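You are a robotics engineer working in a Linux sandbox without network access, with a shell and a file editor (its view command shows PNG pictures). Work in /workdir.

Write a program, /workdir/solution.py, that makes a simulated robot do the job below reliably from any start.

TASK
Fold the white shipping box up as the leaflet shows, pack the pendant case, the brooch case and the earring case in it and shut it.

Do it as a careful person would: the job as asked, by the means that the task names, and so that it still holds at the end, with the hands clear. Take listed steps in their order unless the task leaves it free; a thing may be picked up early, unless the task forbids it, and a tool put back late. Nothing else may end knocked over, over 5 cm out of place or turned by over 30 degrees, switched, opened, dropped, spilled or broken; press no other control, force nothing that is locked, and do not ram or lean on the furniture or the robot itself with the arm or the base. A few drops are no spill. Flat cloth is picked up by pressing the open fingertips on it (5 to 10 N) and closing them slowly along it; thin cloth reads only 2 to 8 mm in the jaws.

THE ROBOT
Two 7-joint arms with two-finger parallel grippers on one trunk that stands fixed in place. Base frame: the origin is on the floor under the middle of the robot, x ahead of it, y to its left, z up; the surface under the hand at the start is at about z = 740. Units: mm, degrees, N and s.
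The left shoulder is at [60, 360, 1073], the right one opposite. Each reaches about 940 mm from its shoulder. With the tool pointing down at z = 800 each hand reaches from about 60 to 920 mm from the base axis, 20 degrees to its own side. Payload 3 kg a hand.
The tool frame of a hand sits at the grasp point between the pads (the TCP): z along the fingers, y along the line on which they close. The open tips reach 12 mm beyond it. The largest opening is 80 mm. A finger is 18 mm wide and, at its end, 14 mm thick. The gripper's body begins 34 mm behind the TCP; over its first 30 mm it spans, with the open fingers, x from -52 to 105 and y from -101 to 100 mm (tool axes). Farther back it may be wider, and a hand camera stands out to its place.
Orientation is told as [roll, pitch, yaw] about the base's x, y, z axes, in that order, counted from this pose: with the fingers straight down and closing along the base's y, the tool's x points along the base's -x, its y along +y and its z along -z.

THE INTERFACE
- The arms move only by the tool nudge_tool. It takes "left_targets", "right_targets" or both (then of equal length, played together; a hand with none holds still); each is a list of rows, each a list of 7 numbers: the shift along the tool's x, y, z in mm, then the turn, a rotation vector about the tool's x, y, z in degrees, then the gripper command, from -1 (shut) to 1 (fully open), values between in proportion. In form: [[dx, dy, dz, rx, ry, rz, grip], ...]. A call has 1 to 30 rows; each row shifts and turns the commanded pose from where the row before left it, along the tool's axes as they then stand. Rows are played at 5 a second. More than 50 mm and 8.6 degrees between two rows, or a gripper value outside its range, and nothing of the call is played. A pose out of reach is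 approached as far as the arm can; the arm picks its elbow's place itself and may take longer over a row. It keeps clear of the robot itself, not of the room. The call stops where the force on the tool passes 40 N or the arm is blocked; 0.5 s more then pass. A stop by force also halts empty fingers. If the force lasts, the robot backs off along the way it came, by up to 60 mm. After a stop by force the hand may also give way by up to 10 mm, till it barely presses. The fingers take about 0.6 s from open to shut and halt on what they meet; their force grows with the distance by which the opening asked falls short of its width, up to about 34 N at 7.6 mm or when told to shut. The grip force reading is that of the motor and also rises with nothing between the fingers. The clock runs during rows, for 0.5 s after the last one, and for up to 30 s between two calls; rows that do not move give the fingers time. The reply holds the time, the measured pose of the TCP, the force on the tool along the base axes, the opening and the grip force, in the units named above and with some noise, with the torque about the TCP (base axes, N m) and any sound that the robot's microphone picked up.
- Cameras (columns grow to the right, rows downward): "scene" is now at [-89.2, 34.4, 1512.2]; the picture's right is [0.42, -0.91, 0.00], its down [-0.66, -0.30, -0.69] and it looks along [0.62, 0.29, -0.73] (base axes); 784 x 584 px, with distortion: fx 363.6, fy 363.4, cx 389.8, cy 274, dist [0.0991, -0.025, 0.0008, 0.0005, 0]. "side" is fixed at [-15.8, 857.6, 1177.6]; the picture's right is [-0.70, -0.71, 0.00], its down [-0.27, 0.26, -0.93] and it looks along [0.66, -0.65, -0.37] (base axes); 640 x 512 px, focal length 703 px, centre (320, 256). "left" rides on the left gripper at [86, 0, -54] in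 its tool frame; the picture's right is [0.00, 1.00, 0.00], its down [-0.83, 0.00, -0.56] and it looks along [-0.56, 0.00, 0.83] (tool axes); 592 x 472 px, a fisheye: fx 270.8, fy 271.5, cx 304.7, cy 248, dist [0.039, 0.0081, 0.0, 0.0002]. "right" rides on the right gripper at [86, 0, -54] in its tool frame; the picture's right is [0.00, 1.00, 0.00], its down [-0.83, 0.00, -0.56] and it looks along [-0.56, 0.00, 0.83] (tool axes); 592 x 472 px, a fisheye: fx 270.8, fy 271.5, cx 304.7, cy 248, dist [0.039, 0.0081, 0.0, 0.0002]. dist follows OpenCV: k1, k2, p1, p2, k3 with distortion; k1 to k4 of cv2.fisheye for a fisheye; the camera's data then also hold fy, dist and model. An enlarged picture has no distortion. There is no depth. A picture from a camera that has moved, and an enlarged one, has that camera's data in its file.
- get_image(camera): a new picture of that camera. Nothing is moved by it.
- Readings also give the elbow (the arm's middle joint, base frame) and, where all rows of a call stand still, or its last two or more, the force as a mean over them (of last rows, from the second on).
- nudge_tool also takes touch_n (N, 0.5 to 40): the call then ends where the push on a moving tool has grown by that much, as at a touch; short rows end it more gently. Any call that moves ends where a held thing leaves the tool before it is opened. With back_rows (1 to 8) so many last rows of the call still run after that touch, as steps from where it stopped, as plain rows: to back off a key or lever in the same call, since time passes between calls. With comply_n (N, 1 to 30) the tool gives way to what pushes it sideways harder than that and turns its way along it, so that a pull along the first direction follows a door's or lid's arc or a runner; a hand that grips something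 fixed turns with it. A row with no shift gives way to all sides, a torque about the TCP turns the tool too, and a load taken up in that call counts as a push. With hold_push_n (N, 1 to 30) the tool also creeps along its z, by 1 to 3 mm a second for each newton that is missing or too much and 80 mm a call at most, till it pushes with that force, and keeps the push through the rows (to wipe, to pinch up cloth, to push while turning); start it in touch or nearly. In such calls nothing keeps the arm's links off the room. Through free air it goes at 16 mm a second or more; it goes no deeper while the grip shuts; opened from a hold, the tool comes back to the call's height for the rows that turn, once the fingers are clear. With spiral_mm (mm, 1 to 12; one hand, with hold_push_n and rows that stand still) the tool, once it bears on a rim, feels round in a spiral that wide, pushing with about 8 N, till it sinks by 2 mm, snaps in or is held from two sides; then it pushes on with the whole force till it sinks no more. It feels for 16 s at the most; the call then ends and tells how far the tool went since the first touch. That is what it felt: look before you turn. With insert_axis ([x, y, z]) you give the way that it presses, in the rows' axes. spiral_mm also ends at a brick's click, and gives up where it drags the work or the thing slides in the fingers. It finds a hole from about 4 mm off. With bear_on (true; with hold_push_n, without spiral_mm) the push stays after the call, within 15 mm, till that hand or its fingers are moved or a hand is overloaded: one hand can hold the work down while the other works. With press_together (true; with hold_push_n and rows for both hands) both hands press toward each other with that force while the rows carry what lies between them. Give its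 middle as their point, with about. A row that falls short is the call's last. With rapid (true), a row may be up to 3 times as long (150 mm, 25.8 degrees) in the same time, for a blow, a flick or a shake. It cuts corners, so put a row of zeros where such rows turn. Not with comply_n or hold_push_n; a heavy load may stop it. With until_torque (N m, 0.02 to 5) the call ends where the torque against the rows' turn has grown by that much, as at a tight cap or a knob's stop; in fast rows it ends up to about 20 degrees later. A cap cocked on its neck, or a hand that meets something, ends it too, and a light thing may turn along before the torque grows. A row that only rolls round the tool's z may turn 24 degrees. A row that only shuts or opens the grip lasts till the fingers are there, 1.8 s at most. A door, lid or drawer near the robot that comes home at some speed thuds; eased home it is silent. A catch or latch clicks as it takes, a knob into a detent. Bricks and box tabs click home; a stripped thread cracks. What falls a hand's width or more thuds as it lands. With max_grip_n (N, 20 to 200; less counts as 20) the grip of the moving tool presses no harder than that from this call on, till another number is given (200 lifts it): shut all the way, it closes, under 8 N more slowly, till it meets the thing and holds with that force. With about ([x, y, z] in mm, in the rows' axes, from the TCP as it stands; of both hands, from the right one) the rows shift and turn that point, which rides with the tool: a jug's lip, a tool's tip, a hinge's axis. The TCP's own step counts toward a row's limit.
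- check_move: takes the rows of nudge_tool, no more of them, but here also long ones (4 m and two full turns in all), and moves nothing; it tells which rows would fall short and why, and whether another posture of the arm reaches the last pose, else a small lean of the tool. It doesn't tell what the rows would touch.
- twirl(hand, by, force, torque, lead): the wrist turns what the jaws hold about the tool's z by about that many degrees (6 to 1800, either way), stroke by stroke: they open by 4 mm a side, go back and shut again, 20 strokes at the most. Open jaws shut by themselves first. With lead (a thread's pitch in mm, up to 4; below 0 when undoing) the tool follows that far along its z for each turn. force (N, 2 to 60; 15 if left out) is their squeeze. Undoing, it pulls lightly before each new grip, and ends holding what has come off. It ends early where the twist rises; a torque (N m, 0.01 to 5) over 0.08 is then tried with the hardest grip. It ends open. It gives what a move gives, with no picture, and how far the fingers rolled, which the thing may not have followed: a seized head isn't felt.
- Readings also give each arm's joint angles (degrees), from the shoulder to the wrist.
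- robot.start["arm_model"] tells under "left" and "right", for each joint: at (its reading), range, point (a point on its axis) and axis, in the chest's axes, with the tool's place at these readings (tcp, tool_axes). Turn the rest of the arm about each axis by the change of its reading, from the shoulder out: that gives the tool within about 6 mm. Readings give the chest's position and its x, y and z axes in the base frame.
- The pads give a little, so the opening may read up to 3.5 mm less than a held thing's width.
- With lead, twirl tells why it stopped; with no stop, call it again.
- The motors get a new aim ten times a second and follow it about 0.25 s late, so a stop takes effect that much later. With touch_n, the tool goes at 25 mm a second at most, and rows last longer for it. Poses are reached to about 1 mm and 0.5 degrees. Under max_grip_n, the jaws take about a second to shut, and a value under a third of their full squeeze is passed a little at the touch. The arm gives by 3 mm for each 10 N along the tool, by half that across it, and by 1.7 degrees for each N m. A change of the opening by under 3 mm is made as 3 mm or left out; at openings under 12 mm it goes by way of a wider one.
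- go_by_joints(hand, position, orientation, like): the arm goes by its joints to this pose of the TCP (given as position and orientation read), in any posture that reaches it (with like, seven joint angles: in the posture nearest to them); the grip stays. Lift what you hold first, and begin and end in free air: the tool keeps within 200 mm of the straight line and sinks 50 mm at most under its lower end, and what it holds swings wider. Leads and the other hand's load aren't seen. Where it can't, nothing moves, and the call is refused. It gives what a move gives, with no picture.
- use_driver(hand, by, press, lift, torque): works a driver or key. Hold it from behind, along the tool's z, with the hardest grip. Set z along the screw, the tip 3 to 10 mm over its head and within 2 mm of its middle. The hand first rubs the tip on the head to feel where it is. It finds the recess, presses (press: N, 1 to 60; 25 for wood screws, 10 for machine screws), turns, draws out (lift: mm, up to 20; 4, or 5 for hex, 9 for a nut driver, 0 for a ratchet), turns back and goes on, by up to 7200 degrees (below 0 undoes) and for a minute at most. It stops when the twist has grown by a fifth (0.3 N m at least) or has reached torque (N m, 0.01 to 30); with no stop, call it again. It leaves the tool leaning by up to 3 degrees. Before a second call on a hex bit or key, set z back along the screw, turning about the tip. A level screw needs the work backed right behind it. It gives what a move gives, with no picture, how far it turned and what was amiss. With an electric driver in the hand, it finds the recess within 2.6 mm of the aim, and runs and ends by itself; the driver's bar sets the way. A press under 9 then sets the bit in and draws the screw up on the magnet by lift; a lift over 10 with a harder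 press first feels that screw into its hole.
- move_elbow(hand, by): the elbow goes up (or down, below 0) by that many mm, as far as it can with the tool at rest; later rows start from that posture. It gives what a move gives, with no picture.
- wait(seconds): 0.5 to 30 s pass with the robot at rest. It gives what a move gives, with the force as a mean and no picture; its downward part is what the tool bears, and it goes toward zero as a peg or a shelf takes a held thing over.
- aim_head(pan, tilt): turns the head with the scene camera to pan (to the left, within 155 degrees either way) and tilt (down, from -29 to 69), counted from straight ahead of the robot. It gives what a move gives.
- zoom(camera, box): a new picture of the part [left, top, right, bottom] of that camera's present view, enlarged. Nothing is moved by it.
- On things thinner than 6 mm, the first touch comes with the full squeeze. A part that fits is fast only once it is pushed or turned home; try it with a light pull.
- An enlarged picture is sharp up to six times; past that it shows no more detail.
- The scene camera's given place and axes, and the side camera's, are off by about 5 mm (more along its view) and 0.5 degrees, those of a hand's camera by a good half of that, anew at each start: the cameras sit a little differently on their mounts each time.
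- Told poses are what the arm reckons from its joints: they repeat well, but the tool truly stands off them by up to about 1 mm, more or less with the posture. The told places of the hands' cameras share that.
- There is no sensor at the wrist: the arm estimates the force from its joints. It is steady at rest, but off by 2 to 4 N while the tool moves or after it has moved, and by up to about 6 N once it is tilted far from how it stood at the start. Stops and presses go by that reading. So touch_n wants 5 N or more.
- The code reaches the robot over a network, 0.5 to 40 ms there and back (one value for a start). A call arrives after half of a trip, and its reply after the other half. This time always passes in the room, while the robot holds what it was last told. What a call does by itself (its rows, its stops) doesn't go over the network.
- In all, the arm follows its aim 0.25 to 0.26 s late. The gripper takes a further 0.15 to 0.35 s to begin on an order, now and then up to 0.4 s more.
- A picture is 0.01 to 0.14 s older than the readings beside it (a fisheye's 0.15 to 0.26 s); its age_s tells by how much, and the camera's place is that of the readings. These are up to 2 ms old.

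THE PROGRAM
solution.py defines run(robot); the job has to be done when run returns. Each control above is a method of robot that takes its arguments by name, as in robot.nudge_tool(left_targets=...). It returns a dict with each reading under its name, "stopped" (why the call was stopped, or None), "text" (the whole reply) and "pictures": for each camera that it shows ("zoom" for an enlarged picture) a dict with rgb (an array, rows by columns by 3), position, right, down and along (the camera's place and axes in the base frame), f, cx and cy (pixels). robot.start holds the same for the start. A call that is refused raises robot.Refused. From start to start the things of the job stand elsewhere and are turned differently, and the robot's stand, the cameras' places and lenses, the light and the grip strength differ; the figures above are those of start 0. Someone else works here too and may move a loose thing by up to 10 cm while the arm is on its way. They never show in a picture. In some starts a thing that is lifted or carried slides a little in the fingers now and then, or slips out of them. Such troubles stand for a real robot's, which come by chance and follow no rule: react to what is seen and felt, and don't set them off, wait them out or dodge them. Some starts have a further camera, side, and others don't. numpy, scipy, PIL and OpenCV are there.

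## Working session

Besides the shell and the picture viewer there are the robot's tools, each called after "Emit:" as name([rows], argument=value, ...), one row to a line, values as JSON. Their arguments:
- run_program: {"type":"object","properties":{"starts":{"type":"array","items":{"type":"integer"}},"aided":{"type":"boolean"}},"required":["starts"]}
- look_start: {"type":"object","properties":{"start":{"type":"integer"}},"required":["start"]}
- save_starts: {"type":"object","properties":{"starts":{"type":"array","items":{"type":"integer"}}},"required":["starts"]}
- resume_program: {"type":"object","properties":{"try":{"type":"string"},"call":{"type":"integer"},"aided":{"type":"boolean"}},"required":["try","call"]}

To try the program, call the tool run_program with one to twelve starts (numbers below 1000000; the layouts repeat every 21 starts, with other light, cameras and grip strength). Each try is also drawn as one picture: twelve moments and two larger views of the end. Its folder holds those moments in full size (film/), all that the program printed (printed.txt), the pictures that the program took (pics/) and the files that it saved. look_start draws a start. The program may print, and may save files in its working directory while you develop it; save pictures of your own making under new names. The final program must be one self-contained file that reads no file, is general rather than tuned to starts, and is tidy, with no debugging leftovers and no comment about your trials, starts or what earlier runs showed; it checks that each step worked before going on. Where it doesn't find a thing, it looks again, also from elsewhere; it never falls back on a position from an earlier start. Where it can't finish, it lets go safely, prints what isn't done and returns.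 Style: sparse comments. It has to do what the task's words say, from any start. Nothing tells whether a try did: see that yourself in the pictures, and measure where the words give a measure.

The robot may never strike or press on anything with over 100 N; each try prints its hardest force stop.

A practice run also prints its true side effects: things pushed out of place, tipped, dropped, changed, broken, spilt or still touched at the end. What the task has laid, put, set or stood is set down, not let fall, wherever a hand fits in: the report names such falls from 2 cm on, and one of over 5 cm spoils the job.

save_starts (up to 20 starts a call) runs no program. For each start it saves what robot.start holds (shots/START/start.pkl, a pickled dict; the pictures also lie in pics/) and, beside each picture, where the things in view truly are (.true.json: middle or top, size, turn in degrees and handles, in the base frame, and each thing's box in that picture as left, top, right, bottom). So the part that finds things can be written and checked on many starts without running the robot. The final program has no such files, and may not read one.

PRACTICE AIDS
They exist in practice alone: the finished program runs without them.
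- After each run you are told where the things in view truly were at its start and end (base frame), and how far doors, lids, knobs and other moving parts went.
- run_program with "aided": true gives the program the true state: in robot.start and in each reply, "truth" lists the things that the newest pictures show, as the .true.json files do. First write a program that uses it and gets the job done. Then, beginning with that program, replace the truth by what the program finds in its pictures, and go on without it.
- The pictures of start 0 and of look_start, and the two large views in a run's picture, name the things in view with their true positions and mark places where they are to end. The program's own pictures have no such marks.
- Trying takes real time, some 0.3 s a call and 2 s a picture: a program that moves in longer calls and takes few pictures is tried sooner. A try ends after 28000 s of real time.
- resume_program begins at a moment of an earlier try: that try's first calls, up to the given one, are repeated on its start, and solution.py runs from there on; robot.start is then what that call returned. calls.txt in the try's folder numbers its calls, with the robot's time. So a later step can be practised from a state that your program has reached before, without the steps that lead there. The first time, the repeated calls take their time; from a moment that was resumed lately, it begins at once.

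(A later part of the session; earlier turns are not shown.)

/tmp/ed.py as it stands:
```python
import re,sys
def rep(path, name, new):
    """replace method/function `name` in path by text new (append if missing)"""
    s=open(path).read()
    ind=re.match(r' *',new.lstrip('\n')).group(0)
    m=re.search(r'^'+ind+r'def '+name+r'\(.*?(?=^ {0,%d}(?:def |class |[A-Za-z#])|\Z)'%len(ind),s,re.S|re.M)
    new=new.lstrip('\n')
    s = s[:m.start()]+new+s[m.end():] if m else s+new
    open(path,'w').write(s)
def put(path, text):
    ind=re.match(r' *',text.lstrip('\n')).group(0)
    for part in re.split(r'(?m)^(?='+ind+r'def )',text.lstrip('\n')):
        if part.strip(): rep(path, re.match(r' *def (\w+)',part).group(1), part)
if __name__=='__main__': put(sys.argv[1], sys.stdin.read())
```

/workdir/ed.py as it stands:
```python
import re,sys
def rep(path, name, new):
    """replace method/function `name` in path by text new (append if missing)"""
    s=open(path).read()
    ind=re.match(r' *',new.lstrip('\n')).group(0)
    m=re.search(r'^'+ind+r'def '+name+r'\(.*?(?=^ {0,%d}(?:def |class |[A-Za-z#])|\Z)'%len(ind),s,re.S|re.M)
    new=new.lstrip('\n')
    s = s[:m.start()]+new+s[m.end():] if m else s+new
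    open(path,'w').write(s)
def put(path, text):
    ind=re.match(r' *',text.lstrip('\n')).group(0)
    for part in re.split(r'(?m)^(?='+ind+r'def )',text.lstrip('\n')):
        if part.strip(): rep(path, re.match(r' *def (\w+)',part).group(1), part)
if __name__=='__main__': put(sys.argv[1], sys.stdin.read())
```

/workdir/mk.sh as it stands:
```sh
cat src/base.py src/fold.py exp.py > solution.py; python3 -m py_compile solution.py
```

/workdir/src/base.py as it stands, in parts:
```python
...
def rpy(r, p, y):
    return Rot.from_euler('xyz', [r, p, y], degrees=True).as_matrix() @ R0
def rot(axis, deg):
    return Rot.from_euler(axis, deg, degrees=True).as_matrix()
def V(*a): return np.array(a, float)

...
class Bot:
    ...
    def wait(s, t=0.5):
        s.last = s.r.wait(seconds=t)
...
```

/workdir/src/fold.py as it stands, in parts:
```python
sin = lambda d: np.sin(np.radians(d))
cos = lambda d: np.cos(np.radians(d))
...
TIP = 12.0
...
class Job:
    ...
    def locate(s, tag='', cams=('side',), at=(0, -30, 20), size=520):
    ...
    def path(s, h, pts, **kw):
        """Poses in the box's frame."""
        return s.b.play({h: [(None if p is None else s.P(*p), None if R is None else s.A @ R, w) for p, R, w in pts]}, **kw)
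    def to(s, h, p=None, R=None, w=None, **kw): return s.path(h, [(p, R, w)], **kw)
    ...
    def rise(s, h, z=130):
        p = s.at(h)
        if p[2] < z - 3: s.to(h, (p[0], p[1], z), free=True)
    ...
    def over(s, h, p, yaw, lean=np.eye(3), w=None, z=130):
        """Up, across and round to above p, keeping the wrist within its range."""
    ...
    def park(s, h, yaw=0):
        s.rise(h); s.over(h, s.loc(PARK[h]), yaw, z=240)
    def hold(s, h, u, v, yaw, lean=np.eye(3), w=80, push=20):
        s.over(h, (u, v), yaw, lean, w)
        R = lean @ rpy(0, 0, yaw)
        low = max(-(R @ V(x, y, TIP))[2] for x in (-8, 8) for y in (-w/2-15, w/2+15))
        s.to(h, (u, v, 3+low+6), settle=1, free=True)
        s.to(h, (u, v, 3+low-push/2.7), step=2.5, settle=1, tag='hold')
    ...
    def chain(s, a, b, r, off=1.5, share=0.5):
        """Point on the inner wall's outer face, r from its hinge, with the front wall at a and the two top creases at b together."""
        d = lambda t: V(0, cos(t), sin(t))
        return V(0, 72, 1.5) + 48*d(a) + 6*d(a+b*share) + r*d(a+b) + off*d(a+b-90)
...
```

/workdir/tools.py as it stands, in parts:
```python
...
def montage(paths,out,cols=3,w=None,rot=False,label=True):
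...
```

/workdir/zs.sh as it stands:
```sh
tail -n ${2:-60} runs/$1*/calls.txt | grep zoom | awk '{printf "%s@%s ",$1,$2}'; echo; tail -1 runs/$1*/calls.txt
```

Emit:
resume_program(try="runs/022_start0", call=68, aided=true)

```text
start 0: the program ran to its end; ended at 200 s after 48 calls; force stops 0; side effects: order box inner is still touched; picture: runs/033_start0/film.png
truly, at the start (base frame, mm): white shipping box middle [670.0, 120.0, 741.0], turned -180.0 degrees; pendant case middle [551.0, 537.0, 756.0], turned 163.0 degrees; white shipping box inside top [670.0, 118.0, 743.0], turned -180.0 degrees; brooch case middle [533.0, 454.0, 756.0], turned 168.0 degrees; earring case middle [516.0, 373.0, 756.0], turned 173.0 degrees; white shipping box right back ear middle [550.0, 25.0, 741.0], turned to 0.0 degrees (shut 90.0, open 0.0); white shipping box right lid wing middle [560.0, -69.0, 741.0], turned to 0.0 degrees (shut 90.0, open 0.0); order board middle [533.0, 454.0, 743.0], turned 168.0 degrees; white shipping box right side middle [549.0, 120.0, 741.0], turned to 0.0 degrees (shut 90.0, open 0.0); white shipping box back wall middle [670.0, 24.0, 741.0], turned to -0.0 degrees (shut 90.0, open 0.0); white shipping box lid middle [670.0, -66.0, 741.0], turned to 0.0 degrees (shut 90.0, open 0.0); white shipping box lid flap middle [670.0, -152.0, 741.0], turned to 0.0 degrees (shut 90.0, open 0.0); white shipping box right front ear middle [549.0, 217.0, 741.0], turned to -0.0 degrees (shut 90.0, open 0.0); white shipping box left lid wing middle [780.0, -69.0, 741.0], turned to 0.0 degrees (shut 90.0, open 0.0); white shipping box left back ear middle [790.0, 25.0, 741.0], turned to 0.0 degrees (shut 90.0, open 0.0); white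 shipping box front wall middle [670.0, 216.0, 741.0], turned to -0.0 degrees (shut 90.0, open 0.0)
truly, at the end (base frame, mm): white shipping box middle [504.0, -7.0, 742.0], turned -175.0 degrees; pendant case middle [551.0, 537.0, 756.0], turned 163.0 degrees; white shipping box inside top [505.0, -9.0, 743.0], turned -175.0 degrees; brooch case middle [533.0, 454.0, 756.0], turned 168.0 degrees; earring case middle [516.0, 373.0, 756.0], turned 173.0 degrees; white shipping box inner wall middle [492.0, 143.0, 741.0], turned to 0.3 degrees (shut 90.0, open 0.0); white shipping box wall top middle [494.0, 116.0, 741.0], turned to -0.2 degrees (shut 90.0, open 0.0); white shipping box front wall middle [497.0, 89.0, 742.0], turned to 0.0 degrees (shut 90.0, open 0.0); white shipping box right side middle [408.0, -15.0, 766.0], turned to 89.2 degrees (shut 90.0, open 0.0); white shipping box right front ear middle [392.0, 80.0, 765.0], turned to -16.7 degrees (shut 90.0, open 0.0); white shipping box left front ear middle [610.0, 92.0, 768.0], turned to -42.6 degrees (shut 90.0, open 0.0); white shipping box right back ear middle [408.0, -109.0, 765.0], turned to -17.1 degrees (shut 90.0, open 0.0); white shipping box left side middle [598.0, 1.0, 766.0], turned to 96.5 degrees (shut 90.0, open 0.0); white shipping box back wall middle [512.0, -102.0, 742.0], turned to -0.0 degrees (shut 90.0, open 0.0); white shipping box right lid wing middle [410.0, -204.0, 742.0], turned to 0.0 degrees (shut 90.0, open 0.0); white shipping box left back ear middle [623.0, -85.0, 767.0], turned to -42.9 degrees (shut 90.0, open 0.0)
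truly, parts that move: white shipping box right back ear turns from 90 (shut) to 0 (open) degrees: 0 at the start, -33.9 to 0 on the way, -17.1 at the end; white shipping box right lid wing turns from 90 (shut) to 0 (open) degrees: 0 at the start, 0 to 0 on the way, 0 at the end; white shipping box right side turns from 90 (shut) to 0 (open) degrees: 0 at the start, 0 to 149.4 on the way, 89.2 at the end; white shipping box back wall turns from 90 (shut) to 0 (open) degrees: -0 at the start, -0 to -0 on the way, -0 at the end; white shipping box lid turns from 90 (shut) to 0 (open) degrees: 0 at the start, 0 to 0.1 on the way, 0 at the end; white shipping box lid flap turns from 90 (shut) to 0 (open) degrees: 0 at the start, 0 to 0 on the way, 0 at the end; white shipping box right front ear turns from 90 (shut) to 0 (open) degrees: -0 at the start, -33.4 to -0 on the way, -16.7 at the end; white shipping box left lid wing turns from 90 (shut) to 0 (open) degrees: 0 at the start, 0 to 0 on the way, 0 at the end
   # start (504.0, -7.0, 742.0, 5.0, 0) ls=45 rs=44
101.0 hold l p[491.4 142.2 757.8] e[ 0.5 -0.2  9.4] 0.2 F[-2.2  1.  27.5] w80.0 
108.7 over r p[585.1   0.8 782.7] e[1.4 0.8 1.1] 0.4 F[4.4 2.1 3.5] w0.0 
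   # over (504.0, -7.0, 741.0, 5.0, 0) lbe=-2 lfe=-1 ls=136
110.3 145 r p[583.7   0.6 781.4] e[2.2 0.8 2.6] 0.4 F[5.  1.7 6.1] w0.0 
   #  (504.0, -7.0, 741.0, 5.0, 0) lbe=-5 lfe=-5 ls=139
111.8 150 r p[582.3   0.1 779.9] e[2.9 0.5 4. ] 0.5 F[6.4 1.5 7. ] w0.0 
   #  (504.0, -7.0, 741.0, 5.0, 0) lbe=-10 lfe=-10 ls=141
113.4 155 r p[581.    0.1 778.2] e[3.3 0.6 5.4] 0.4 F[ 4.6  0.5 11.4] w0.0 
   #  (504.0, -7.0, 741.0, 5.0, 0) lbe=-16 lfe=-16 ls=144
115.0 160 r p[580.   -0.  776.6] e[3.8 0.7 7.1] 0.5 F[ 4.  -0.6 14.2] w0.0 
   #  (504.0, -7.0, 741.0, 5.0, 0) lbe=-22 lfe=-22 ls=146
116.5 165 r p[578.9   0.2 774.7] e[3.9 1.  8.6] 0.4 F[ 3.1  0.6 18.3] w0.0 
   #  (504.0, -7.0, 741.0, 5.0, 0) lbe=-28 lfe=-28 ls=149
118.0 170 r p[578.    0.1 773.1] e[ 3.9  1.  10.4] 0.5 F[ 3.3 -0.8 21.3] w0.0 
   #  (504.0, -7.0, 741.0, 5.0, 0) lbe=-36 lfe=-36 ls=151
119.6 175 r p[576.5  -0.  770.4] e[ 3.   1.  11.3] 0.4 F[-1.  -2.5 24.8] w0.0 
   #  (504.0, -7.0, 741.0, 5.0, 0) lbe=-51 lfe=-51 ls=155
   # free (504.0, -7.0, 742.0, 5.0, 0) lbe=-43 lfe=-43 ls=96
141.7 over r p[423.6 -14.7 782.7] e[-0.6 -0.7  1.1] 0.2 F[-5.4 -3.1  3.8] w0.0 
   # over (504.0, -7.0, 742.0, 5.0, 0) rbe=-2 rfe=-2 rs=136
143.2 145 r p[425.5 -14.6 780.4] e[-1.  -0.8  1.5] 0.2 F[-6.  -4.2  6.4] w0.0 
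   #  (504.0, -7.0, 741.0, 5.0, 0) rbe=-7 rfe=-7 rs=140
144.8 150 r p[427.4 -14.4 778.4] e[-1.1 -0.8  2.5] 0.2 F[-8.  -4.4  8.7] w0.0 
   #  (504.0, -7.0, 741.0, 5.0, 0) rbe=-14 rfe=-14 rs=143
146.3 155 r p[428.8 -14.2 776.4] e[-1.5 -0.8  3.6] 0.2 F[-10.   -5.2  12. ] w0.0 
   #  (504.0, -7.0, 741.0, 5.0, 0) rbe=-22 rfe=-22 rs=146
   # free (504.0, -7.0, 742.0, 5.0, 0) rbe=-17 rfe=-17 rs=89
   # end (504.0, -7.0, 742.0, 5.0, 0)
```

```bash
cd /workdir && python3 ed.py src/fold.py <<'EOF'
    def fold_ear(s, h, k, m, yaw, top=141, dwell=8, r=47, z=14, start=-20, sink=3):
        """Ear of side k (-1 near, 1 far) at end m (1 front, -1 back)."""
        def tcp(t, gap=0):
            d, n = V(-k*sin(t), m*cos(t), 0), V(k*cos(t), m*sin(t), 0)
            axis = V(k*97.5, m*68, z + TIP - sink*np.clip((t-90)/50, 0, 1))
            return (axis + d*r + n*(10.5+gap), rpy(0, 0, yaw + k*m*max(t, 0)), 0)
        s.over(h, tcp(start, gap=16)[0], yaw, w=0)
        s.path(h, [tcp(start, gap=16)], settle=1, free=True)
        s.path(h, [tcp(start, 6)] + [tcp(t) for t in np.arange(start, 46, 5)], step=6, tag='ear45')
        s.locate('45')
        s.path(h, [tcp(t) for t in np.linspace(45, top, 17)[1:]], step=8, settle=1, tag='ear')
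        s.locate('over')
        s.b.wait(dwell)
        s.path(h, [tcp(t) for t in np.linspace(top, 65, 10)[1:]], step=12, ang=8.5)
        s.rise(h)
        s.locate('free')
EOF
cat > exp.py <<'EOF'
def run(robot):
    j = Job(robot); b = j.b
    j.C = V(504, -7, 740.6); j.locate('start')
    j.fold_ear('right', -1, -1, 0)
    j.fold_ear('right', 1, -1, 180, start=-45)
    j.over('right', (0, -200), 90, z=150)
    print(b.last['right_elbow'], b.last['right_joint angles'])
    j.park('left')
    j.hold('right', 0, -160, 90, rot('x', 20), push=26)
    j.fold_ear('left', -1, 1, 0)
    j.fold_ear('left', 1, 1, -180, start=-45)
    j.rise('right')
    j.locate('end', ('side', 'scene'))
EOF
sh mk.sh; tail -1 runs/033*/calls.txt
```

```text
116 199.9 s zoom
```

Emit:
resume_program(try="runs/033_start0", call=116, aided=true)

```text
start 0: the program ran to its end; ended at 319 s after 58 calls; force stops 0; side effects: none; picture: runs/034_start0/film.png
truly, at the start (base frame, mm): white shipping box middle [670.0, 120.0, 741.0], turned -180.0 degrees; pendant case middle [551.0, 537.0, 756.0], turned 163.0 degrees; white shipping box inside top [670.0, 118.0, 743.0], turned -180.0 degrees; brooch case middle [533.0, 454.0, 756.0], turned 168.0 degrees; earring case middle [516.0, 373.0, 756.0], turned 173.0 degrees; white shipping box right back ear middle [550.0, 25.0, 741.0], turned to 0.0 degrees (shut 90.0, open 0.0); white shipping box right lid wing middle [560.0, -69.0, 741.0], turned to 0.0 degrees (shut 90.0, open 0.0); order board middle [533.0, 454.0, 743.0], turned 168.0 degrees; white shipping box right side middle [549.0, 120.0, 741.0], turned to 0.0 degrees (shut 90.0, open 0.0); white shipping box back wall middle [670.0, 24.0, 741.0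], turned to -0.0 degrees (shut 90.0, open 0.0); white shipping box lid middle [670.0, -66.0, 741.0], turned to 0.0 degrees (shut 90.0, open 0.0); white shipping box lid flap middle [670.0, -152.0, 741.0], turned to 0.0 degrees (shut 90.0, open 0.0); white shipping box right front ear middle [549.0, 217.0, 741.0], turned to -0.0 degrees (shut 90.0, open 0.0); white shipping box left lid wing middle [780.0, -69.0, 741.0], turned to 0.0 degrees (shut 90.0, open 0.0); white shipping box left back ear middle [790.0, 25.0, 741.0], turned to 0.0 degrees (shut 90.0, open 0.0); white shipping box front wall middle [670.0, 216.0, 741.0], turned to -0.0 degrees (shut 90.0, open 0.0)
truly, at the end (base frame, mm): white shipping box middle [504.0, -7.0, 742.0], turned -175.0 degrees; pendant case middle [551.0, 537.0, 756.0], turned 163.0 degrees; white shipping box inside top [504.0, -8.0, 743.0], turned -175.0 degrees; brooch case middle [533.0, 454.0, 756.0], turned 168.0 degrees; earring case middle [516.0, 373.0, 756.0], turned 173.0 degrees; white shipping box left front ear middle [567.0, 70.0, 767.0], turned to 83.2 degrees (shut 90.0, open 0.0); white shipping box lid middle [519.0, -192.0, 741.0], turned to 0.0 degrees (shut 90.0, open 0.0); white shipping box front wall middle [497.0, 89.0, 742.0], turned to 0.0 degrees (shut 90.0, open 0.0); white shipping box back wall middle [512.0, -102.0, 742.0], turned to -0.0 degrees (shut 90.0, open 0.0); white shipping box wall top middle [494.0, 116.0, 742.0], turned to -0.2 degrees (shut 90.0, open 0.0); white shipping box left side middle [602.0, 1.0, 766.0], turned to 86.1 degrees (shut 90.0, open 0.0); white shipping box inner wall middle [492.0, 143.0, 742.0], turned to 0.2 degrees (shut 90.0, open 0.0); white shipping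 box right back ear middle [438.0, -83.0, 768.0], turned to 83.6 degrees (shut 90.0, open 0.0); white shipping box left back ear middle [581.0, -69.0, 767.0], turned to 90.7 degrees (shut 90.0, open 0.0); white shipping box right front ear middle [429.0, 59.0, 768.0], turned to 83.7 degrees (shut 90.0, open 0.0); white shipping box lid flap middle [526.0, -278.0, 742.0], turned to 0.0 degrees (shut 90.0, open 0.0)
truly, parts that move: white shipping box right back ear turns from 90 (shut) to 0 (open) degrees: 0 at the start, -33.9 to 141.8 on the way, 83.6 at the end; white shipping box right lid wing turns from 90 (shut) to 0 (open) degrees: 0 at the start, 0 to 0.1 on the way, 0.1 at the end; white shipping box right side turns from 90 (shut) to 0 (open) degrees: 0 at the start, 0 to 149.4 on the way, 84.7 at the end; white shipping box back wall turns from 90 (shut) to 0 (open) degrees: -0 at the start, -0.3 to 0.1 on the way, -0 at the end; white shipping box lid turns from 90 (shut) to 0 (open) degrees: 0 at the start, 0 to 0.2 on the way, 0 at the end; white shipping box lid flap turns from 90 (shut) to 0 (open) degrees: 0 at the start, 0 to 0 on the way, 0 at the end; white shipping box right front ear turns from 90 (shut) to 0 (open) degrees: -0 at the start, -33.4 to 141.6 on the way, 83.7 at the end; white shipping box left lid wing turns from 90 (shut) to 0 (open) degrees: 0 at the start, 0 to 0.1 on the way, 0.1 at the end
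   # start (504.0, -7.0, 742.0, 5.0, 0) lbe=-43 lfe=-43 ls=96 rbe=-17 rfe=-17 rs=89
208.5 ear45 r p[ 442.  -120.9  766.5] e[-0.   0.6 -0.1] 0.2 F[-2.1 -1.  -1. ] w0.0 
   # 45 (504.0, -7.0, 742.0, 5.0, 0) rbe=44 rs=92
212.5 ear r p[448.4 -49.1 763.7] e[0.6 1.1 0.1] 0.2 F[ 0.5 -1.5  0. ] w0.0 
   # over (505.0, -7.0, 742.0, 5.0, 0) rbe=142 rs=86
   # free (505.0, -7.0, 742.0, 5.0, 0) rbe=84 rs=85
   elbow right [214.9, -377.1, 1360.2] [181.9, -320.1, 1373.0]
236.7 ear45 r p[ 586.4 -109.5  767. ] e[ 0.5 -0.5  0.4] 0.4 F[-0.6 -1.  -0.5] w0.0 
   # 45 (505.0, -7.0, 742.0, 5.0, 0) lbe=42 ls=93
240.7 ear r p[568.5 -39.4 765.2] e[0.7 0.3 1.6] 0.5 F[-2.4 -3.   3.9] w0.0 
   # over (505.0, -7.0, 741.0, 5.0, 0) lbe=153 ls=92
   # free (505.0, -7.0, 742.0, 5.0, 0) lbe=91 ls=90
[183.9, -344.9, 1374.8] [-12.5, 8.6, 30.1, 140.0, -7.8, 32.4, -71.0]
   elbow right [212.3, -361.9, 1362.1] [210.9, -362.1, 1362.0]
265.0 hold r p[ 519.3 -166.3  757.2] e[0.4 0.1 9.3] 0.4 F[-8.  -0.5 26. ] w79.6 
272.2 ear45 l p[424.4  94.7 767.1] e[ 0.3 -0.3  0.5] 0.2 F[-0.4  2.4  1. ] w0.0 
   # 45 (504.0, -6.0, 742.0, 5.0, 0) rfe=47 rs=92
276.1 ear l p[441.2  26.3 764. ] e[-0.  -0.4  0.4] 0.2 F[ 3.8 -0.1  0.3] w0.0 
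   # over (504.0, -6.0, 742.0, 5.0, 0) rfe=142 rs=86
   # free (504.0, -6.0, 742.0, 5.0, 0) rfe=84 rs=85
   elbow left [280.8, 392.1, 1312.1] [225.0, 286.9, 1346.0]
301.1 ear45 l p[565.9 108.2 766.4] e[-0.  -0.3 -0.2] 0.3 F[ 4.3  1.2 -1.1] w0.0 
   # 45 (504.0, -6.0, 742.0, 5.0, 0) lfe=44 ls=92
305.0 ear l p[560.   37.  763.4] e[-0.2 -0.2 -0.2] 0.2 F[0.6 1.4 0.5] w0.0 
   # over (504.0, -6.0, 742.0, 5.0, 0) lfe=141 ls=87
   # free (504.0, -6.0, 742.0, 5.0, 0) lfe=83 ls=86
   # end (504.0, -7.0, 742.0, 5.0, 0)
```

```bash
cd /workdir && python3 ed.py src/fold.py <<'EOF'
    def start_front(s, h='left'):
        bc = s.by_corner
        s.over(h, bc((0, 181, 1), 1, 0)[0], 0, w=0)
        s.path(h, [bc((0, 178, 7), 1, 0)], settle=1, free=True)
        s.path(h, [bc((0, 177, 0.5), 1, 0), bc((0, 170, 0.5), 1, 0)], step=1.5, tag='touch')
        def edge(a, b): return bc(np.maximum(s.chain(a, b, 47, share=0.7) - V(0, 2, 7), (-1, 0, 0.5)), 1, 0)
        for part in ([(4, 14), (8, 18), (13, 22), (18, 25)], [(24, 26), (30, 27), (36, 27)]):
            s.path(h, [edge(a, b) for a, b in part], step=5, settle=2, tag='two')
            s.locate('two')
        s.b.wait(5)
        s.path(h, [bc((0, 160, 55), 1, 0), bc((0, 180, 40), 1, 0), bc((0, 190, 90), 1, 0)], step=12, free=True)
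        s.locate('rest')
    def raise_front(s, h='left'):
        R = rot('x', -45) @ rpy(0, 0, 90)
        def K(v, z): return (V(0, v, z) - R @ V(9, 0, TIP), R, 0)
        def arc(t, r=72): return K(72 + r*cos(t) + 1.5*sin(t), 1.5 + r*sin(t))
        s.over(h, K(185, 0)[0], 90, rot('x', -45), 0, z=100)
        s.path(h, [K(185, 15)], settle=1, free=True)
        s.path(h, [arc(t) for t in np.arange(11, 50, 6)], step=8, tag='up'); s.locate('up')
        s.path(h, [arc(t) for t in np.arange(50, 80, 6)], step=8, tag='up'); s.locate('up')
        s.path(h, [arc(t) for t in np.arange(80, 100, 3)], step=5, tag='up'); s.locate('up', at=(0, 60, 30), size=300)
        s.b.wait(8)
        s.path(h, [arc(t) for t in np.arange(95, 40, -10)] + [K(160, 70)], step=12); s.locate('rest')
    def roll_front(s, h='left', a0=54, b0=12):
        bc = s.by_corner
        z0 = s.chain(a0, b0, 47)[2] - 13
        s.over(h, bc((0, 150, 0), 1, 44)[0], 0, w=44)
        s.path(h, [bc((0, 150, z0), 1, 44)], free=True, settle=2)
        pts = [bc(s.chain(a, b, 47) - V(0, 0, 13), 1, 44) for a, b in ((a0, b0), (64, 16))]
        pts += [bc(s.chain(a, b, 33, share=0.8), 1, 44) for a, b in ((76, 20), (86, 26), (89, 40), (89, 54))]
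        s.path(h, pts, step=6, tag='wall'); s.locate('wall', at=(0, 60, 30), size=300)
        pts = [bc(s.chain(89, b, 35, share=1), 1, 44, t) for b, t in ((66, 4), (74, 8), (82, 12))] + [bc(s.chain(89, 90, 23, share=1), 0, 44, 15)]
        for p in pts[1::2]:
            s.path(h, [p], step=4, tag='top'); s.locate('top', at=(0, 60, 30), size=260)
            if s.b.last['stopped']: return
        if s.shown.get('fw', 0) < 40: return
        for b, r, w, t in ((105, 25, 40, 15), (120, 27, 35, 12), (135, 30, 29, 8), (150, 32, 23, 4), (165, 32, 15, 0), (180, 32, 7, 0)):
            s.path(h, [bc(s.chain(90, b, r, share=90/b), 0, w, t)], step=2, settle=1, tag=f'b{b}')
            s.locate('', at=(0, 60, 30), size=260)
            if s.b.last['stopped']: return
        s.to(h, w=30, settle=3); s.rise(h)
        s.locate('free', ('side', 'scene'), (0, 60, 30), 260)
EOF
cat > exp.py <<'EOF'
def run(robot):
    j = Job(robot); b = j.b
    j.C = V(504, -7, 740.6); j.locate('start')
    j.over('left', (0, 200), 0, w=0)
    j.hold('right', 0, -36, 90, w=60, push=26)
    j.locate('held', at=(0,-40,30), size=260)
    j.start_front()
    j.raise_front()
    j.hold('right', 0, -98, 90, rot('x', 20), push=26)
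    j.roll_front()
EOF
sh mk.sh; tail -1 runs/034*/calls.txt
```

```text
174 319.1 s zoom
```

Emit:
resume_program(try="runs/034_start0", call=174, aided=true)

```text
start 0: the program ran to its end; ended at 392 s after 44 calls; force stops 0; side effects: order box back is still touched; picture: runs/035_start0/film.png
truly, at the start (base frame, mm): white shipping box middle [670.0, 120.0, 741.0], turned -180.0 degrees; pendant case middle [551.0, 537.0, 756.0], turned 163.0 degrees; white shipping box inside top [670.0, 118.0, 743.0], turned -180.0 degrees; brooch case middle [533.0, 454.0, 756.0], turned 168.0 degrees; earring case middle [516.0, 373.0, 756.0], turned 173.0 degrees; white shipping box right back ear middle [550.0, 25.0, 741.0], turned to 0.0 degrees (shut 90.0, open 0.0); white shipping box right lid wing middle [560.0, -69.0, 741.0], turned to 0.0 degrees (shut 90.0, open 0.0); order board middle [533.0, 454.0, 743.0], turned 168.0 degrees; white shipping box right side middle [549.0, 120.0, 741.0], turned to 0.0 degrees (shut 90.0, open 0.0); white shipping box back wall middle [670.0, 24.0, 741.0], turned to -0.0 degrees (shut 90.0, open 0.0); white shipping box lid middle [670.0, -66.0, 741.0], turned to 0.0 degrees (shut 90.0, open 0.0); white shipping box lid flap middle [670.0, -152.0, 741.0], turned to 0.0 degrees (shut 90.0, open 0.0); white shipping box right front ear middle [549.0, 217.0, 741.0], turned to -0.0 degrees (shut 90.0, open 0.0); white shipping box left lid wing middle [780.0, -69.0, 741.0], turned to 0.0 degrees (shut 90.0, open 0.0); white shipping box left back ear middle [790.0, 25.0, 741.0], turned to 0.0 degrees (shut 90.0, open 0.0); white shipping box front wall middle [670.0, 216.0, 741.0], turned to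 -0.0 degrees (shut 90.0, open 0.0)
truly, at the end (base frame, mm): white shipping box middle [507.0, -13.0, 741.0], turned -175.0 degrees; pendant case middle [551.0, 537.0, 756.0], turned 163.0 degrees; white shipping box inside top [508.0, -14.0, 743.0], turned -175.0 degrees; brooch case middle [533.0, 454.0, 756.0], turned 168.0 degrees; earring case middle [516.0, 373.0, 756.0], turned 173.0 degrees; white shipping box back wall middle [516.0, -108.0, 741.0], turned to -0.0 degrees (shut 90.0, open 0.0); white shipping box front wall middle [499.0, 82.0, 747.0], turned to 12.1 degrees (shut 90.0, open 0.0); white shipping box inner wall middle [496.0, 120.0, 777.0], turned to 42.3 degrees (shut 90.0, open 0.0); white shipping box wall top middle [497.0, 109.0, 753.0], turned to 13.8 degrees (shut 90.0, open 0.0); white shipping box left front ear middle [570.0, 65.0, 768.0], turned to 83.2 degrees (shut 90.0, open 0.0); white shipping box right front ear middle [432.0, 53.0, 768.0], turned to 83.6 degrees (shut 90.0, open 0.0); white shipping box left back ear middle [584.0, -74.0, 767.0], turned to 90.5 degrees (shut 90.0, open 0.0); white shipping box right back ear middle [442.0, -90.0, 768.0], turned to 83.5 degrees (shut 90.0, open 0.0); white shipping box lid middle [523.0, -198.0, 742.0], turned to 0.1 degrees (shut 90.0, open 0.0); white shipping box left side middle [605.0, -4.0, 766.0], turned to 85.9 degrees (shut 90.0, open 0.0); white shipping box right side middle [409.0, -21.0, 766.0], turned to 84.7 degrees (shut 90.0, open 0.0)
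truly, parts that move: white shipping box right back ear turns from 90 (shut) to 0 (open) degrees: 0 at the start, -17.1 to 141.8 on the way, 83.5 at the end; white shipping box right lid wing turns from 90 (shut) to 0 (open) degrees: 0 at the start, 0 to 0.1 on the way, 0.1 at the end; white shipping box right side turns from 90 (shut) to 0 (open) degrees: 0 at the start, 0 to 92.1 on the way, 84.7 at the end; white shipping box back wall turns from 90 (shut) to 0 (open) degrees: -0 at the start, -0.3 to 0.1 on the way, -0 at the end; white shipping box lid turns from 90 (shut) to 0 (open) degrees: 0 at the start, 0 to 0.2 on the way, 0.1 at the end; white shipping box lid flap turns from 90 (shut) to 0 (open) degrees: 0 at the start, 0 to 0 on the way, 0 at the end; white shipping box right front ear turns from 90 (shut) to 0 (open) degrees: -0 at the start, -16.7 to 141.6 on the way, 83.6 at the end; white shipping box left lid wing turns from 90 (shut) to 0 (open) degrees: 0 at the start, 0 to 0.1 on the way, 0.1 at the end
   # start (504.0, -7.0, 742.0, 5.0, 0) lbe=91 lfe=83 ls=86 rbe=84 rfe=84
   elbow right [212.2, -366.1, 1362.0] [212.2, -366.1, 1362.0]
329.0 hold r p[507.3 -42.1 755.3] e[0.2 0.7 9.3] 0.2 F[-6.1 -5.3 23.7] w59.7 
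   # held (504.0, -7.0, 741.0, 5.0, 0) rs=85
333.8 touch l p[487.7 178.1 753.3] e[-0.3  2.3  0.2] 0.4 F[ 0.7  6.5 -0.7] w0.0 
337.1 two l p[488.9 165.2 796.2] e[-0.3  3.4 -0.2] 0.5 F[ 0.8 10.   0.7] w0.0 
   # two (505.0, -6.0, 741.0, 5.0, 0) fw=13 iw=13 wt=14
339.9 two l p[491.5 141.8 821.4] e[-0.6 -0.1 -0.1] 0.4 F[1.8 1.1 1. ] w0.0 
   # two (505.0, -6.0, 741.0, 5.0, 0) fw=4 iw=-1 wt=6
   # rest (506.0, -6.0, 741.0, 5.0, 0) 
355.6 up l p[495.1 133.2 798.1] e[1.  2.6 1.2] 0.2 F[3.8 6.  4. ] w0.0 
   # up (508.0, -16.0, 741.0, 5.0, 0) iw=44 wt=28
357.3 up l p[498.6  92.8 813.2] e[-0.   1.  -0.2] 0.2 F[0.9 6.4 1.9] w0.0 
   # up (508.0, -14.0, 741.0, 5.0, 0) fw=26 iw=67
359.4 up l p[501.   65.8 815.7] e[-0.1  1.8  0.1] 0.2 F[1.3 6.5 1.4] w0.0 
   # up (508.0, -14.0, 741.0, 5.0, 0) fw=48 iw=74
   # rest (508.0, -13.0, 741.0, 5.0, 0) fw=12 iw=42 wt=14
   elbow right [228.2, -358.0, 1352.8] [215.9, -329.0, 1358.0]
379.0 hold r p[ 517.6 -110.3  757.4] e[1.  0.4 9.4] 0.2 F[-5.1 -1.1 23.1] w79.8 
389.4 wall l p[500.9  64.9 827.5] e[-0.2 -0.7 -0.1] 0.2 F[ 0.8  0.9 -0.3] w44.0 
   # wall (507.0, -13.0, 741.0, 5.0, 0) 
391.0 top l p[500.5  57.6 810.6] e[-0.3 -0.   0.2] 0.3 F[0.2 2.4 1.1] w44.0 
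   # top (507.0, -13.0, 741.0, 5.0, 0) 
392.3 top l p[500.9  55.4 798.2] e[-0.2  0.4  0.2] 0.3 F[-0.1  0.4  0.6] w44.0 
   # top (507.0, -13.0, 741.0, 5.0, 0)
```

```bash
cd /workdir
python3 ed.py src/fold.py <<'EOF'
    def start_front(s, h='left'):
        bc = s.by_corner
        s.over(h, bc((0, 181, 1), 1, 0)[0], 0, w=0)
        s.path(h, [bc((0, 178, 7), 1, 0)], settle=1, free=True)
        s.path(h, [bc((0, 177, 0.3), 1, 0), bc((0, 168.5, 0.3), 1, 0)], step=1.5, tag='touch')
        way = [(168.5, 4), (168, 9), (167, 14), (165.5, 19), (163.5, 24), (161, 29), (158, 33), (154, 37), (150, 40), (146, 42), (142, 44)]
        for part in (way[:7], way[7:9], way[9:]):
            s.path(h, [bc((0, v, z), 1, 0) for v, z in part], step=5, settle=2, tag='one')
            s.locate('one')
        s.b.wait(5)
        s.path(h, [bc((0, v, z), 1, 0) for v, z in ((150, 44), (165, 44), (180, 50), (190, 90))], step=12, free=True)
        s.locate('rest')
    def raise_front(s, h='left'):
        R = rot('x', -45) @ rpy(0, 0, 90)
        def K(v, z, x=9): return (V(0, v, z) - R @ V(x, 0, TIP), R, 0)
        def arc(t, r=61): return K(72 + r*cos(t), 1.5 + r*sin(t))
        s.over(h, K(185, 0)[0], 90, rot('x', -45), 0, z=100)
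        s.path(h, [K(185, 14)], settle=1, free=True)
        s.path(h, [K(160, 14), K(140, 16)], step=6, tag='in'); s.locate('in')
        s.path(h, [arc(t) for t in np.arange(20, 50, 6)], step=8, tag='up'); s.locate('up')
        s.path(h, [arc(t) for t in np.arange(50, 80, 6)], step=8, tag='up'); s.locate('up')
        s.path(h, [arc(t) for t in np.arange(80, 101, 4)], step=5, tag='up'); s.locate('up', at=(0, 60, 30), size=300)
        def over(t, r): return K(72 + r*cos(t) + 1.5*sin(t), 49.5 + r*sin(t) - 1.5*cos(t), -9)
        s.path(h, [over(135, 12), over(150, 20), over(165, 26), over(178, 30)], step=5, tag='top'); s.locate('top', at=(0, 60, 30), size=300)
        s.b.wait(8)
        s.path(h, [K(60, 75, -9), K(100, 85, -9), K(140, 90, -9)], step=12); s.locate('rest')
EOF
cat > exp.py <<'EOF'
def run(robot):
    j = Job(robot); b = j.b
    j.C = V(504, -7, 740.6); j.locate('start')
    j.over('left', (0, 200), 0, w=0)
    j.hold('right', 0, -48, 90, w=50, push=28)
    j.start_front()
    j.raise_front()
EOF
sh mk.sh
```

```text
(no output)
```

Emit:
resume_program(try="runs/034_start0", call=174, aided=true)

```text
start 0: the program ran to its end; ended at 376 s after 35 calls; force stops 0; side effects: order box is still touched; picture: runs/036_start0/film.png
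truly, at the start (base frame, mm): white shipping box middle [670.0, 120.0, 741.0], turned -180.0 degrees; pendant case middle [551.0, 537.0, 756.0], turned 163.0 degrees; white shipping box inside top [670.0, 118.0, 743.0], turned -180.0 degrees; brooch case middle [533.0, 454.0, 756.0], turned 168.0 degrees; earring case middle [516.0, 373.0, 756.0], turned 173.0 degrees; white shipping box right back ear middle [550.0, 25.0, 741.0], turned to 0.0 degrees (shut 90.0, open 0.0); white shipping box right lid wing middle [560.0, -69.0, 741.0], turned to 0.0 degrees (shut 90.0, open 0.0); order board middle [533.0, 454.0, 743.0], turned 168.0 degrees; white shipping box right side middle [549.0, 120.0, 741.0], turned to 0.0 degrees (shut 90.0, open 0.0); white shipping box back wall middle [670.0, 24.0, 741.0], turned to -0.0 degrees (shut 90.0, open 0.0); white shipping box lid middle [670.0, -66.0, 741.0], turned to 0.0 degrees (shut 90.0, open 0.0); white shipping box lid flap middle [670.0, -152.0, 741.0], turned to 0.0 degrees (shut 90.0, open 0.0); white shipping box right front ear middle [549.0, 217.0, 741.0], turned to -0.0 degrees (shut 90.0, open 0.0); white shipping box left lid wing middle [780.0, -69.0, 741.0], turned to 0.0 degrees (shut 90.0, open 0.0); white shipping box left back ear middle [790.0, 25.0, 741.0], turned to 0.0 degrees (shut 90.0, open 0.0); white shipping box front wall middle [670.0, 216.0, 741.0], turned to -0.0 degrees (shut 90.0, open 0.0)
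truly, at the end (base frame, mm): white shipping box middle [508.0, -9.0, 741.0], turned -176.0 degrees; pendant case middle [551.0, 537.0, 756.0], turned 163.0 degrees; white shipping box inside top [508.0, -10.0, 743.0], turned -176.0 degrees; brooch case middle [533.0, 454.0, 756.0], turned 168.0 degrees; earring case middle [516.0, 373.0, 756.0], turned 173.0 degrees; white shipping box back wall middle [515.0, -104.0, 742.0], turned to 0.0 degrees (shut 90.0, open 0.0); white shipping box inner wall middle [501.0, 89.0, 810.0], turned to 5.5 degrees (shut 90.0, open 0.0); white shipping box left back ear middle [584.0, -71.0, 767.0], turned to 90.6 degrees (shut 90.0, open 0.0); white shipping box wall top middle [501.0, 92.0, 783.0], turned to 38.9 degrees (shut 90.0, open 0.0); white shipping box right back ear middle [442.0, -85.0, 768.0], turned to 83.6 degrees (shut 90.0, open 0.0); white shipping box front wall middle [502.0, 77.0, 761.0], turned to 52.1 degrees (shut 90.0, open 0.0); white shipping box left side middle [606.0, -1.0, 766.0], turned to 85.7 degrees (shut 90.0, open 0.0); white shipping box right side middle [410.0, -16.0, 766.0], turned to 85.1 degrees (shut 90.0, open 0.0); white shipping box left front ear middle [572.0, 67.0, 768.0], turned to 84.1 degrees (shut 90.0, open 0.0); white shipping box right front ear middle [434.0, 57.0, 768.0], turned to 83.7 degrees (shut 90.0, open 0.0); white shipping box lid middle [522.0, -194.0, 742.0], turned to -0.0 degrees (shut 90.0, open 0.0)
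truly, parts that move: white shipping box right back ear turns from 90 (shut) to 0 (open) degrees: 0 at the start, 0 to 83.6 on the way, 83.6 at the end; white shipping box right lid wing turns from 90 (shut) to 0 (open) degrees: 0 at the start, 0 to 0.1 on the way, 0.1 at the end; white shipping box right side turns from 90 (shut) to 0 (open) degrees: 0 at the start, 0 to 85.1 on the way, 85.1 at the end; white shipping box back wall turns from 90 (shut) to 0 (open) degrees: -0 at the start, -0 to -0 on the way, 0 at the end; white shipping box lid turns from 90 (shut) to 0 (open) degrees: 0 at the start, 0 to 0 on the way, -0 at the end; white shipping box lid flap turns from 90 (shut) to 0 (open) degrees: 0 at the start, 0 to 0 on the way, 0 at the end; white shipping box right front ear turns from 90 (shut) to 0 (open) degrees: -0 at the start, -0 to 105 on the way, 83.7 at the end; white shipping box left lid wing turns from 90 (shut) to 0 (open) degrees: 0 at the start, 0 to 0.1 on the way, 0.1 at the end
   # start (504.0, -7.0, 742.0, 5.0, 0) lbe=91 lfe=83 ls=86 rbe=84 rfe=84
   elbow right [212.2, -366.1, 1362.0] [212.2, -366.1, 1362.0]
330.5 hold r p[508.7 -53.5 755.2] e[ 0.5  1.3 10. ] 0.2 F[-9.3 -3.  24. ] w49.3 
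335.5 touch l p[488.  177.6 753. ] e[-0.1  3.3  0.1] 0.2 F[ 1.3 11.7  0.5] w0.0 
339.0 one l p[489.1 168.6 785.7] e[0.1 4.7 0.1] 0.3 F[ 0.9 11.1  1.7] w0.0 
   # one (506.0, -7.0, 741.0, 5.0, 0) fw=6 iw=13 rs=85 wt=14
340.6 one l p[490.6 158.7 793.3] e[-1.1  2.8  0.7] 0.2 F[-3.3  9.7  2.9] w0.0 
   # one (506.0, -7.0, 741.0, 5.0, 0) fw=0 iw=16 wt=35
341.9 one l p[491.4 150.7 798.2] e[-1.   2.8  1.6] 0.1 F[-3.6 10.2  8.1] w0.0 
   # one (506.0, -7.0, 741.0, 5.0, 0) wt=46
   # rest (507.0, -7.0, 741.0, 5.0, 0) iw=4 wt=23
356.8 in l p[493.9 156.4 762.4] e[0.4 9.1 3.7] 0.1 F[-2.9 21.  10. ] w0.0 
   # in (507.0, -8.0, 741.0, 4.0, 0) iw=9 wt=30
358.5 up l p[497.7 123.4 786.3] e[-0.1  1.  -0.3] 0.3 F[ 2.5  5.9 -2.2] w0.0 
   # up (508.0, -10.0, 741.0, 4.0, 0) fw=32 wt=36
360.3 up l p[501.6  94.1 804. ] e[0.8 0.7 1.2] 0.3 F[ 1.3  5.7 -0.4] w0.0 
   # up (508.0, -10.0, 741.0, 4.0, 0) fw=65 lfe=86 rfe=85 wt=35
362.2 up l p[503.   67.7 805.5] e[0.3 1.6 1.2] 0.3 F[2.1 5.6 2.7] w0.0 
   # up (508.0, -9.0, 741.0, 4.0, 0) fw=91 iw=8 lfe=91 rfe=92 wt=33
364.6 top l p[506.   38.1 811.1] e[1.  3.  3.6] 0.4 F[-0.8  9.6  8.8] w0.0 
   # top (508.0, -9.0, 741.0, 4.0, 0) fw=92 iw=15 lfe=113 rfe=105 wt=66
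   # rest (508.0, -9.0, 741.0, 4.0, 0) fw=52 iw=6 lfe=84 rfe=84 wt=39
```

```bash
cd /workdir && sh zs.sh 036; python3 -c "
from tools import *
import glob
f=sorted(glob.glob('runs/036_start0/pics/*zoom.png'))
montage([f[i] for i in (-6,-3,-2,-1)],'v/a.png',2,700)
"
```

```text
152@272.2 154@276.1 158@288.6 164@301.1 166@305.1 170@317.5 172@319.0 174@319.1 176@319.2 187@339.1 189@340.6 191@341.9 194@349.8 198@356.8 200@358.5 202@360.3 204@362.2 206@364.6 209@375.9 
209 375.9 s zoom
```

View /workdir/v/a.png

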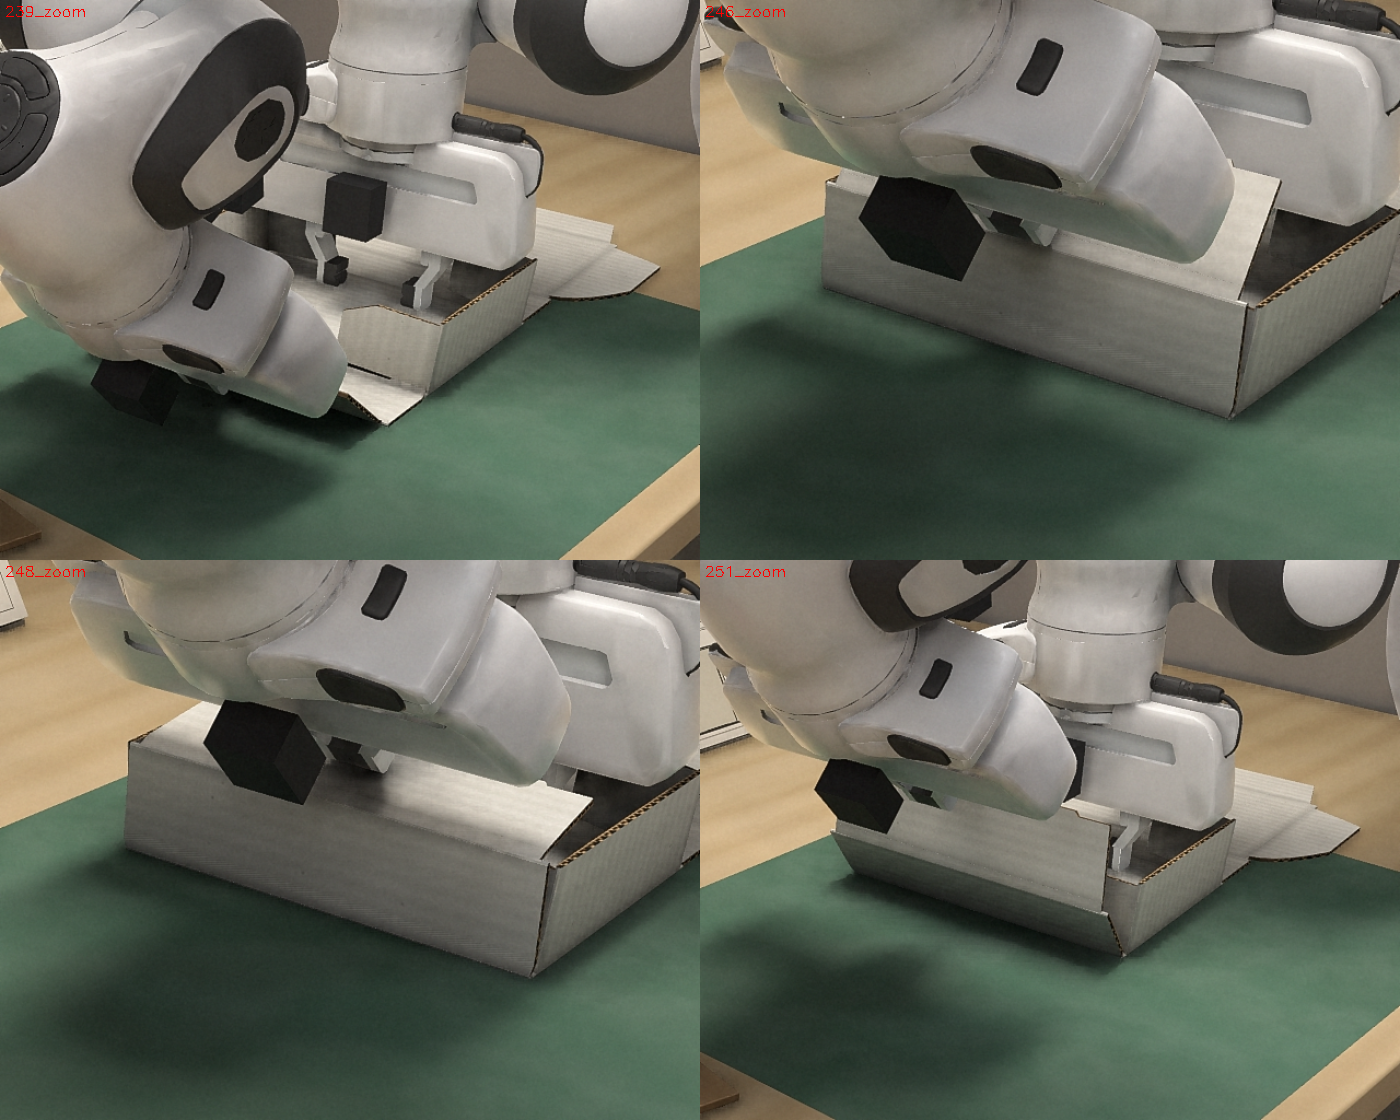

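```bash
cd /workdir && python3 ed.py src/fold.py <<'EOF'
    def roll_front(s, h='left'):
        bc = s.by_corner
        s.over(h, bc((0, 125, 0), 1, 44)[0], 0, w=44)
        s.path(h, [bc((0, 125, 78), 1, 44)], free=True, settle=2)
        pts = [bc(s.chain(a, b, 33, share=0.9), 1, 44) for a, b in ((52, 45), (65, 45), (78, 46), (88, 50), (90, 60))]
        s.path(h, pts, step=6, tag='wall'); s.locate('wall', at=(0, 60, 30), size=300)
        pts = [bc(s.chain(90, b, 35, share=1), 1, 44, t) for b, t in ((66, 4), (74, 8), (82, 12))] + [bc(s.chain(90, 90, 23, share=1), 0, 44, 15)]
        for p in pts[1::2]:
            s.path(h, [p], step=4, tag='top'); s.locate('top', at=(0, 60, 30), size=260)
            if s.b.last['stopped']: return
        for b, r, w, t in ((105, 25, 40, 15), (120, 27, 35, 12), (135, 30, 29, 8), (150, 32, 23, 4), (165, 32, 15, 0), (180, 32, 7, 0)):
            s.path(h, [bc(s.chain(90, b, r, share=90/b), 0, w, t)], step=2, settle=1, tag=f'b{b}')
            s.locate('', at=(0, 60, 30), size=260)
            if s.b.last['stopped']: return
        s.to(h, w=30, settle=3); s.rise(h)
        s.locate('free', ('side', 'scene'), (0, 60, 30), 260)
EOF
cat > exp.py <<'EOF'
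def run(robot):
    j = Job(robot); b = j.b
    j.C = V(504, -7, 740.6); j.locate('start')
    j.over('left', (0, 170), 0, w=44)
    j.hold('right', 0, -98, 90, rot('x', 20), push=26)
    j.roll_front()
EOF
sh mk.sh
```

```text
(no output)
```

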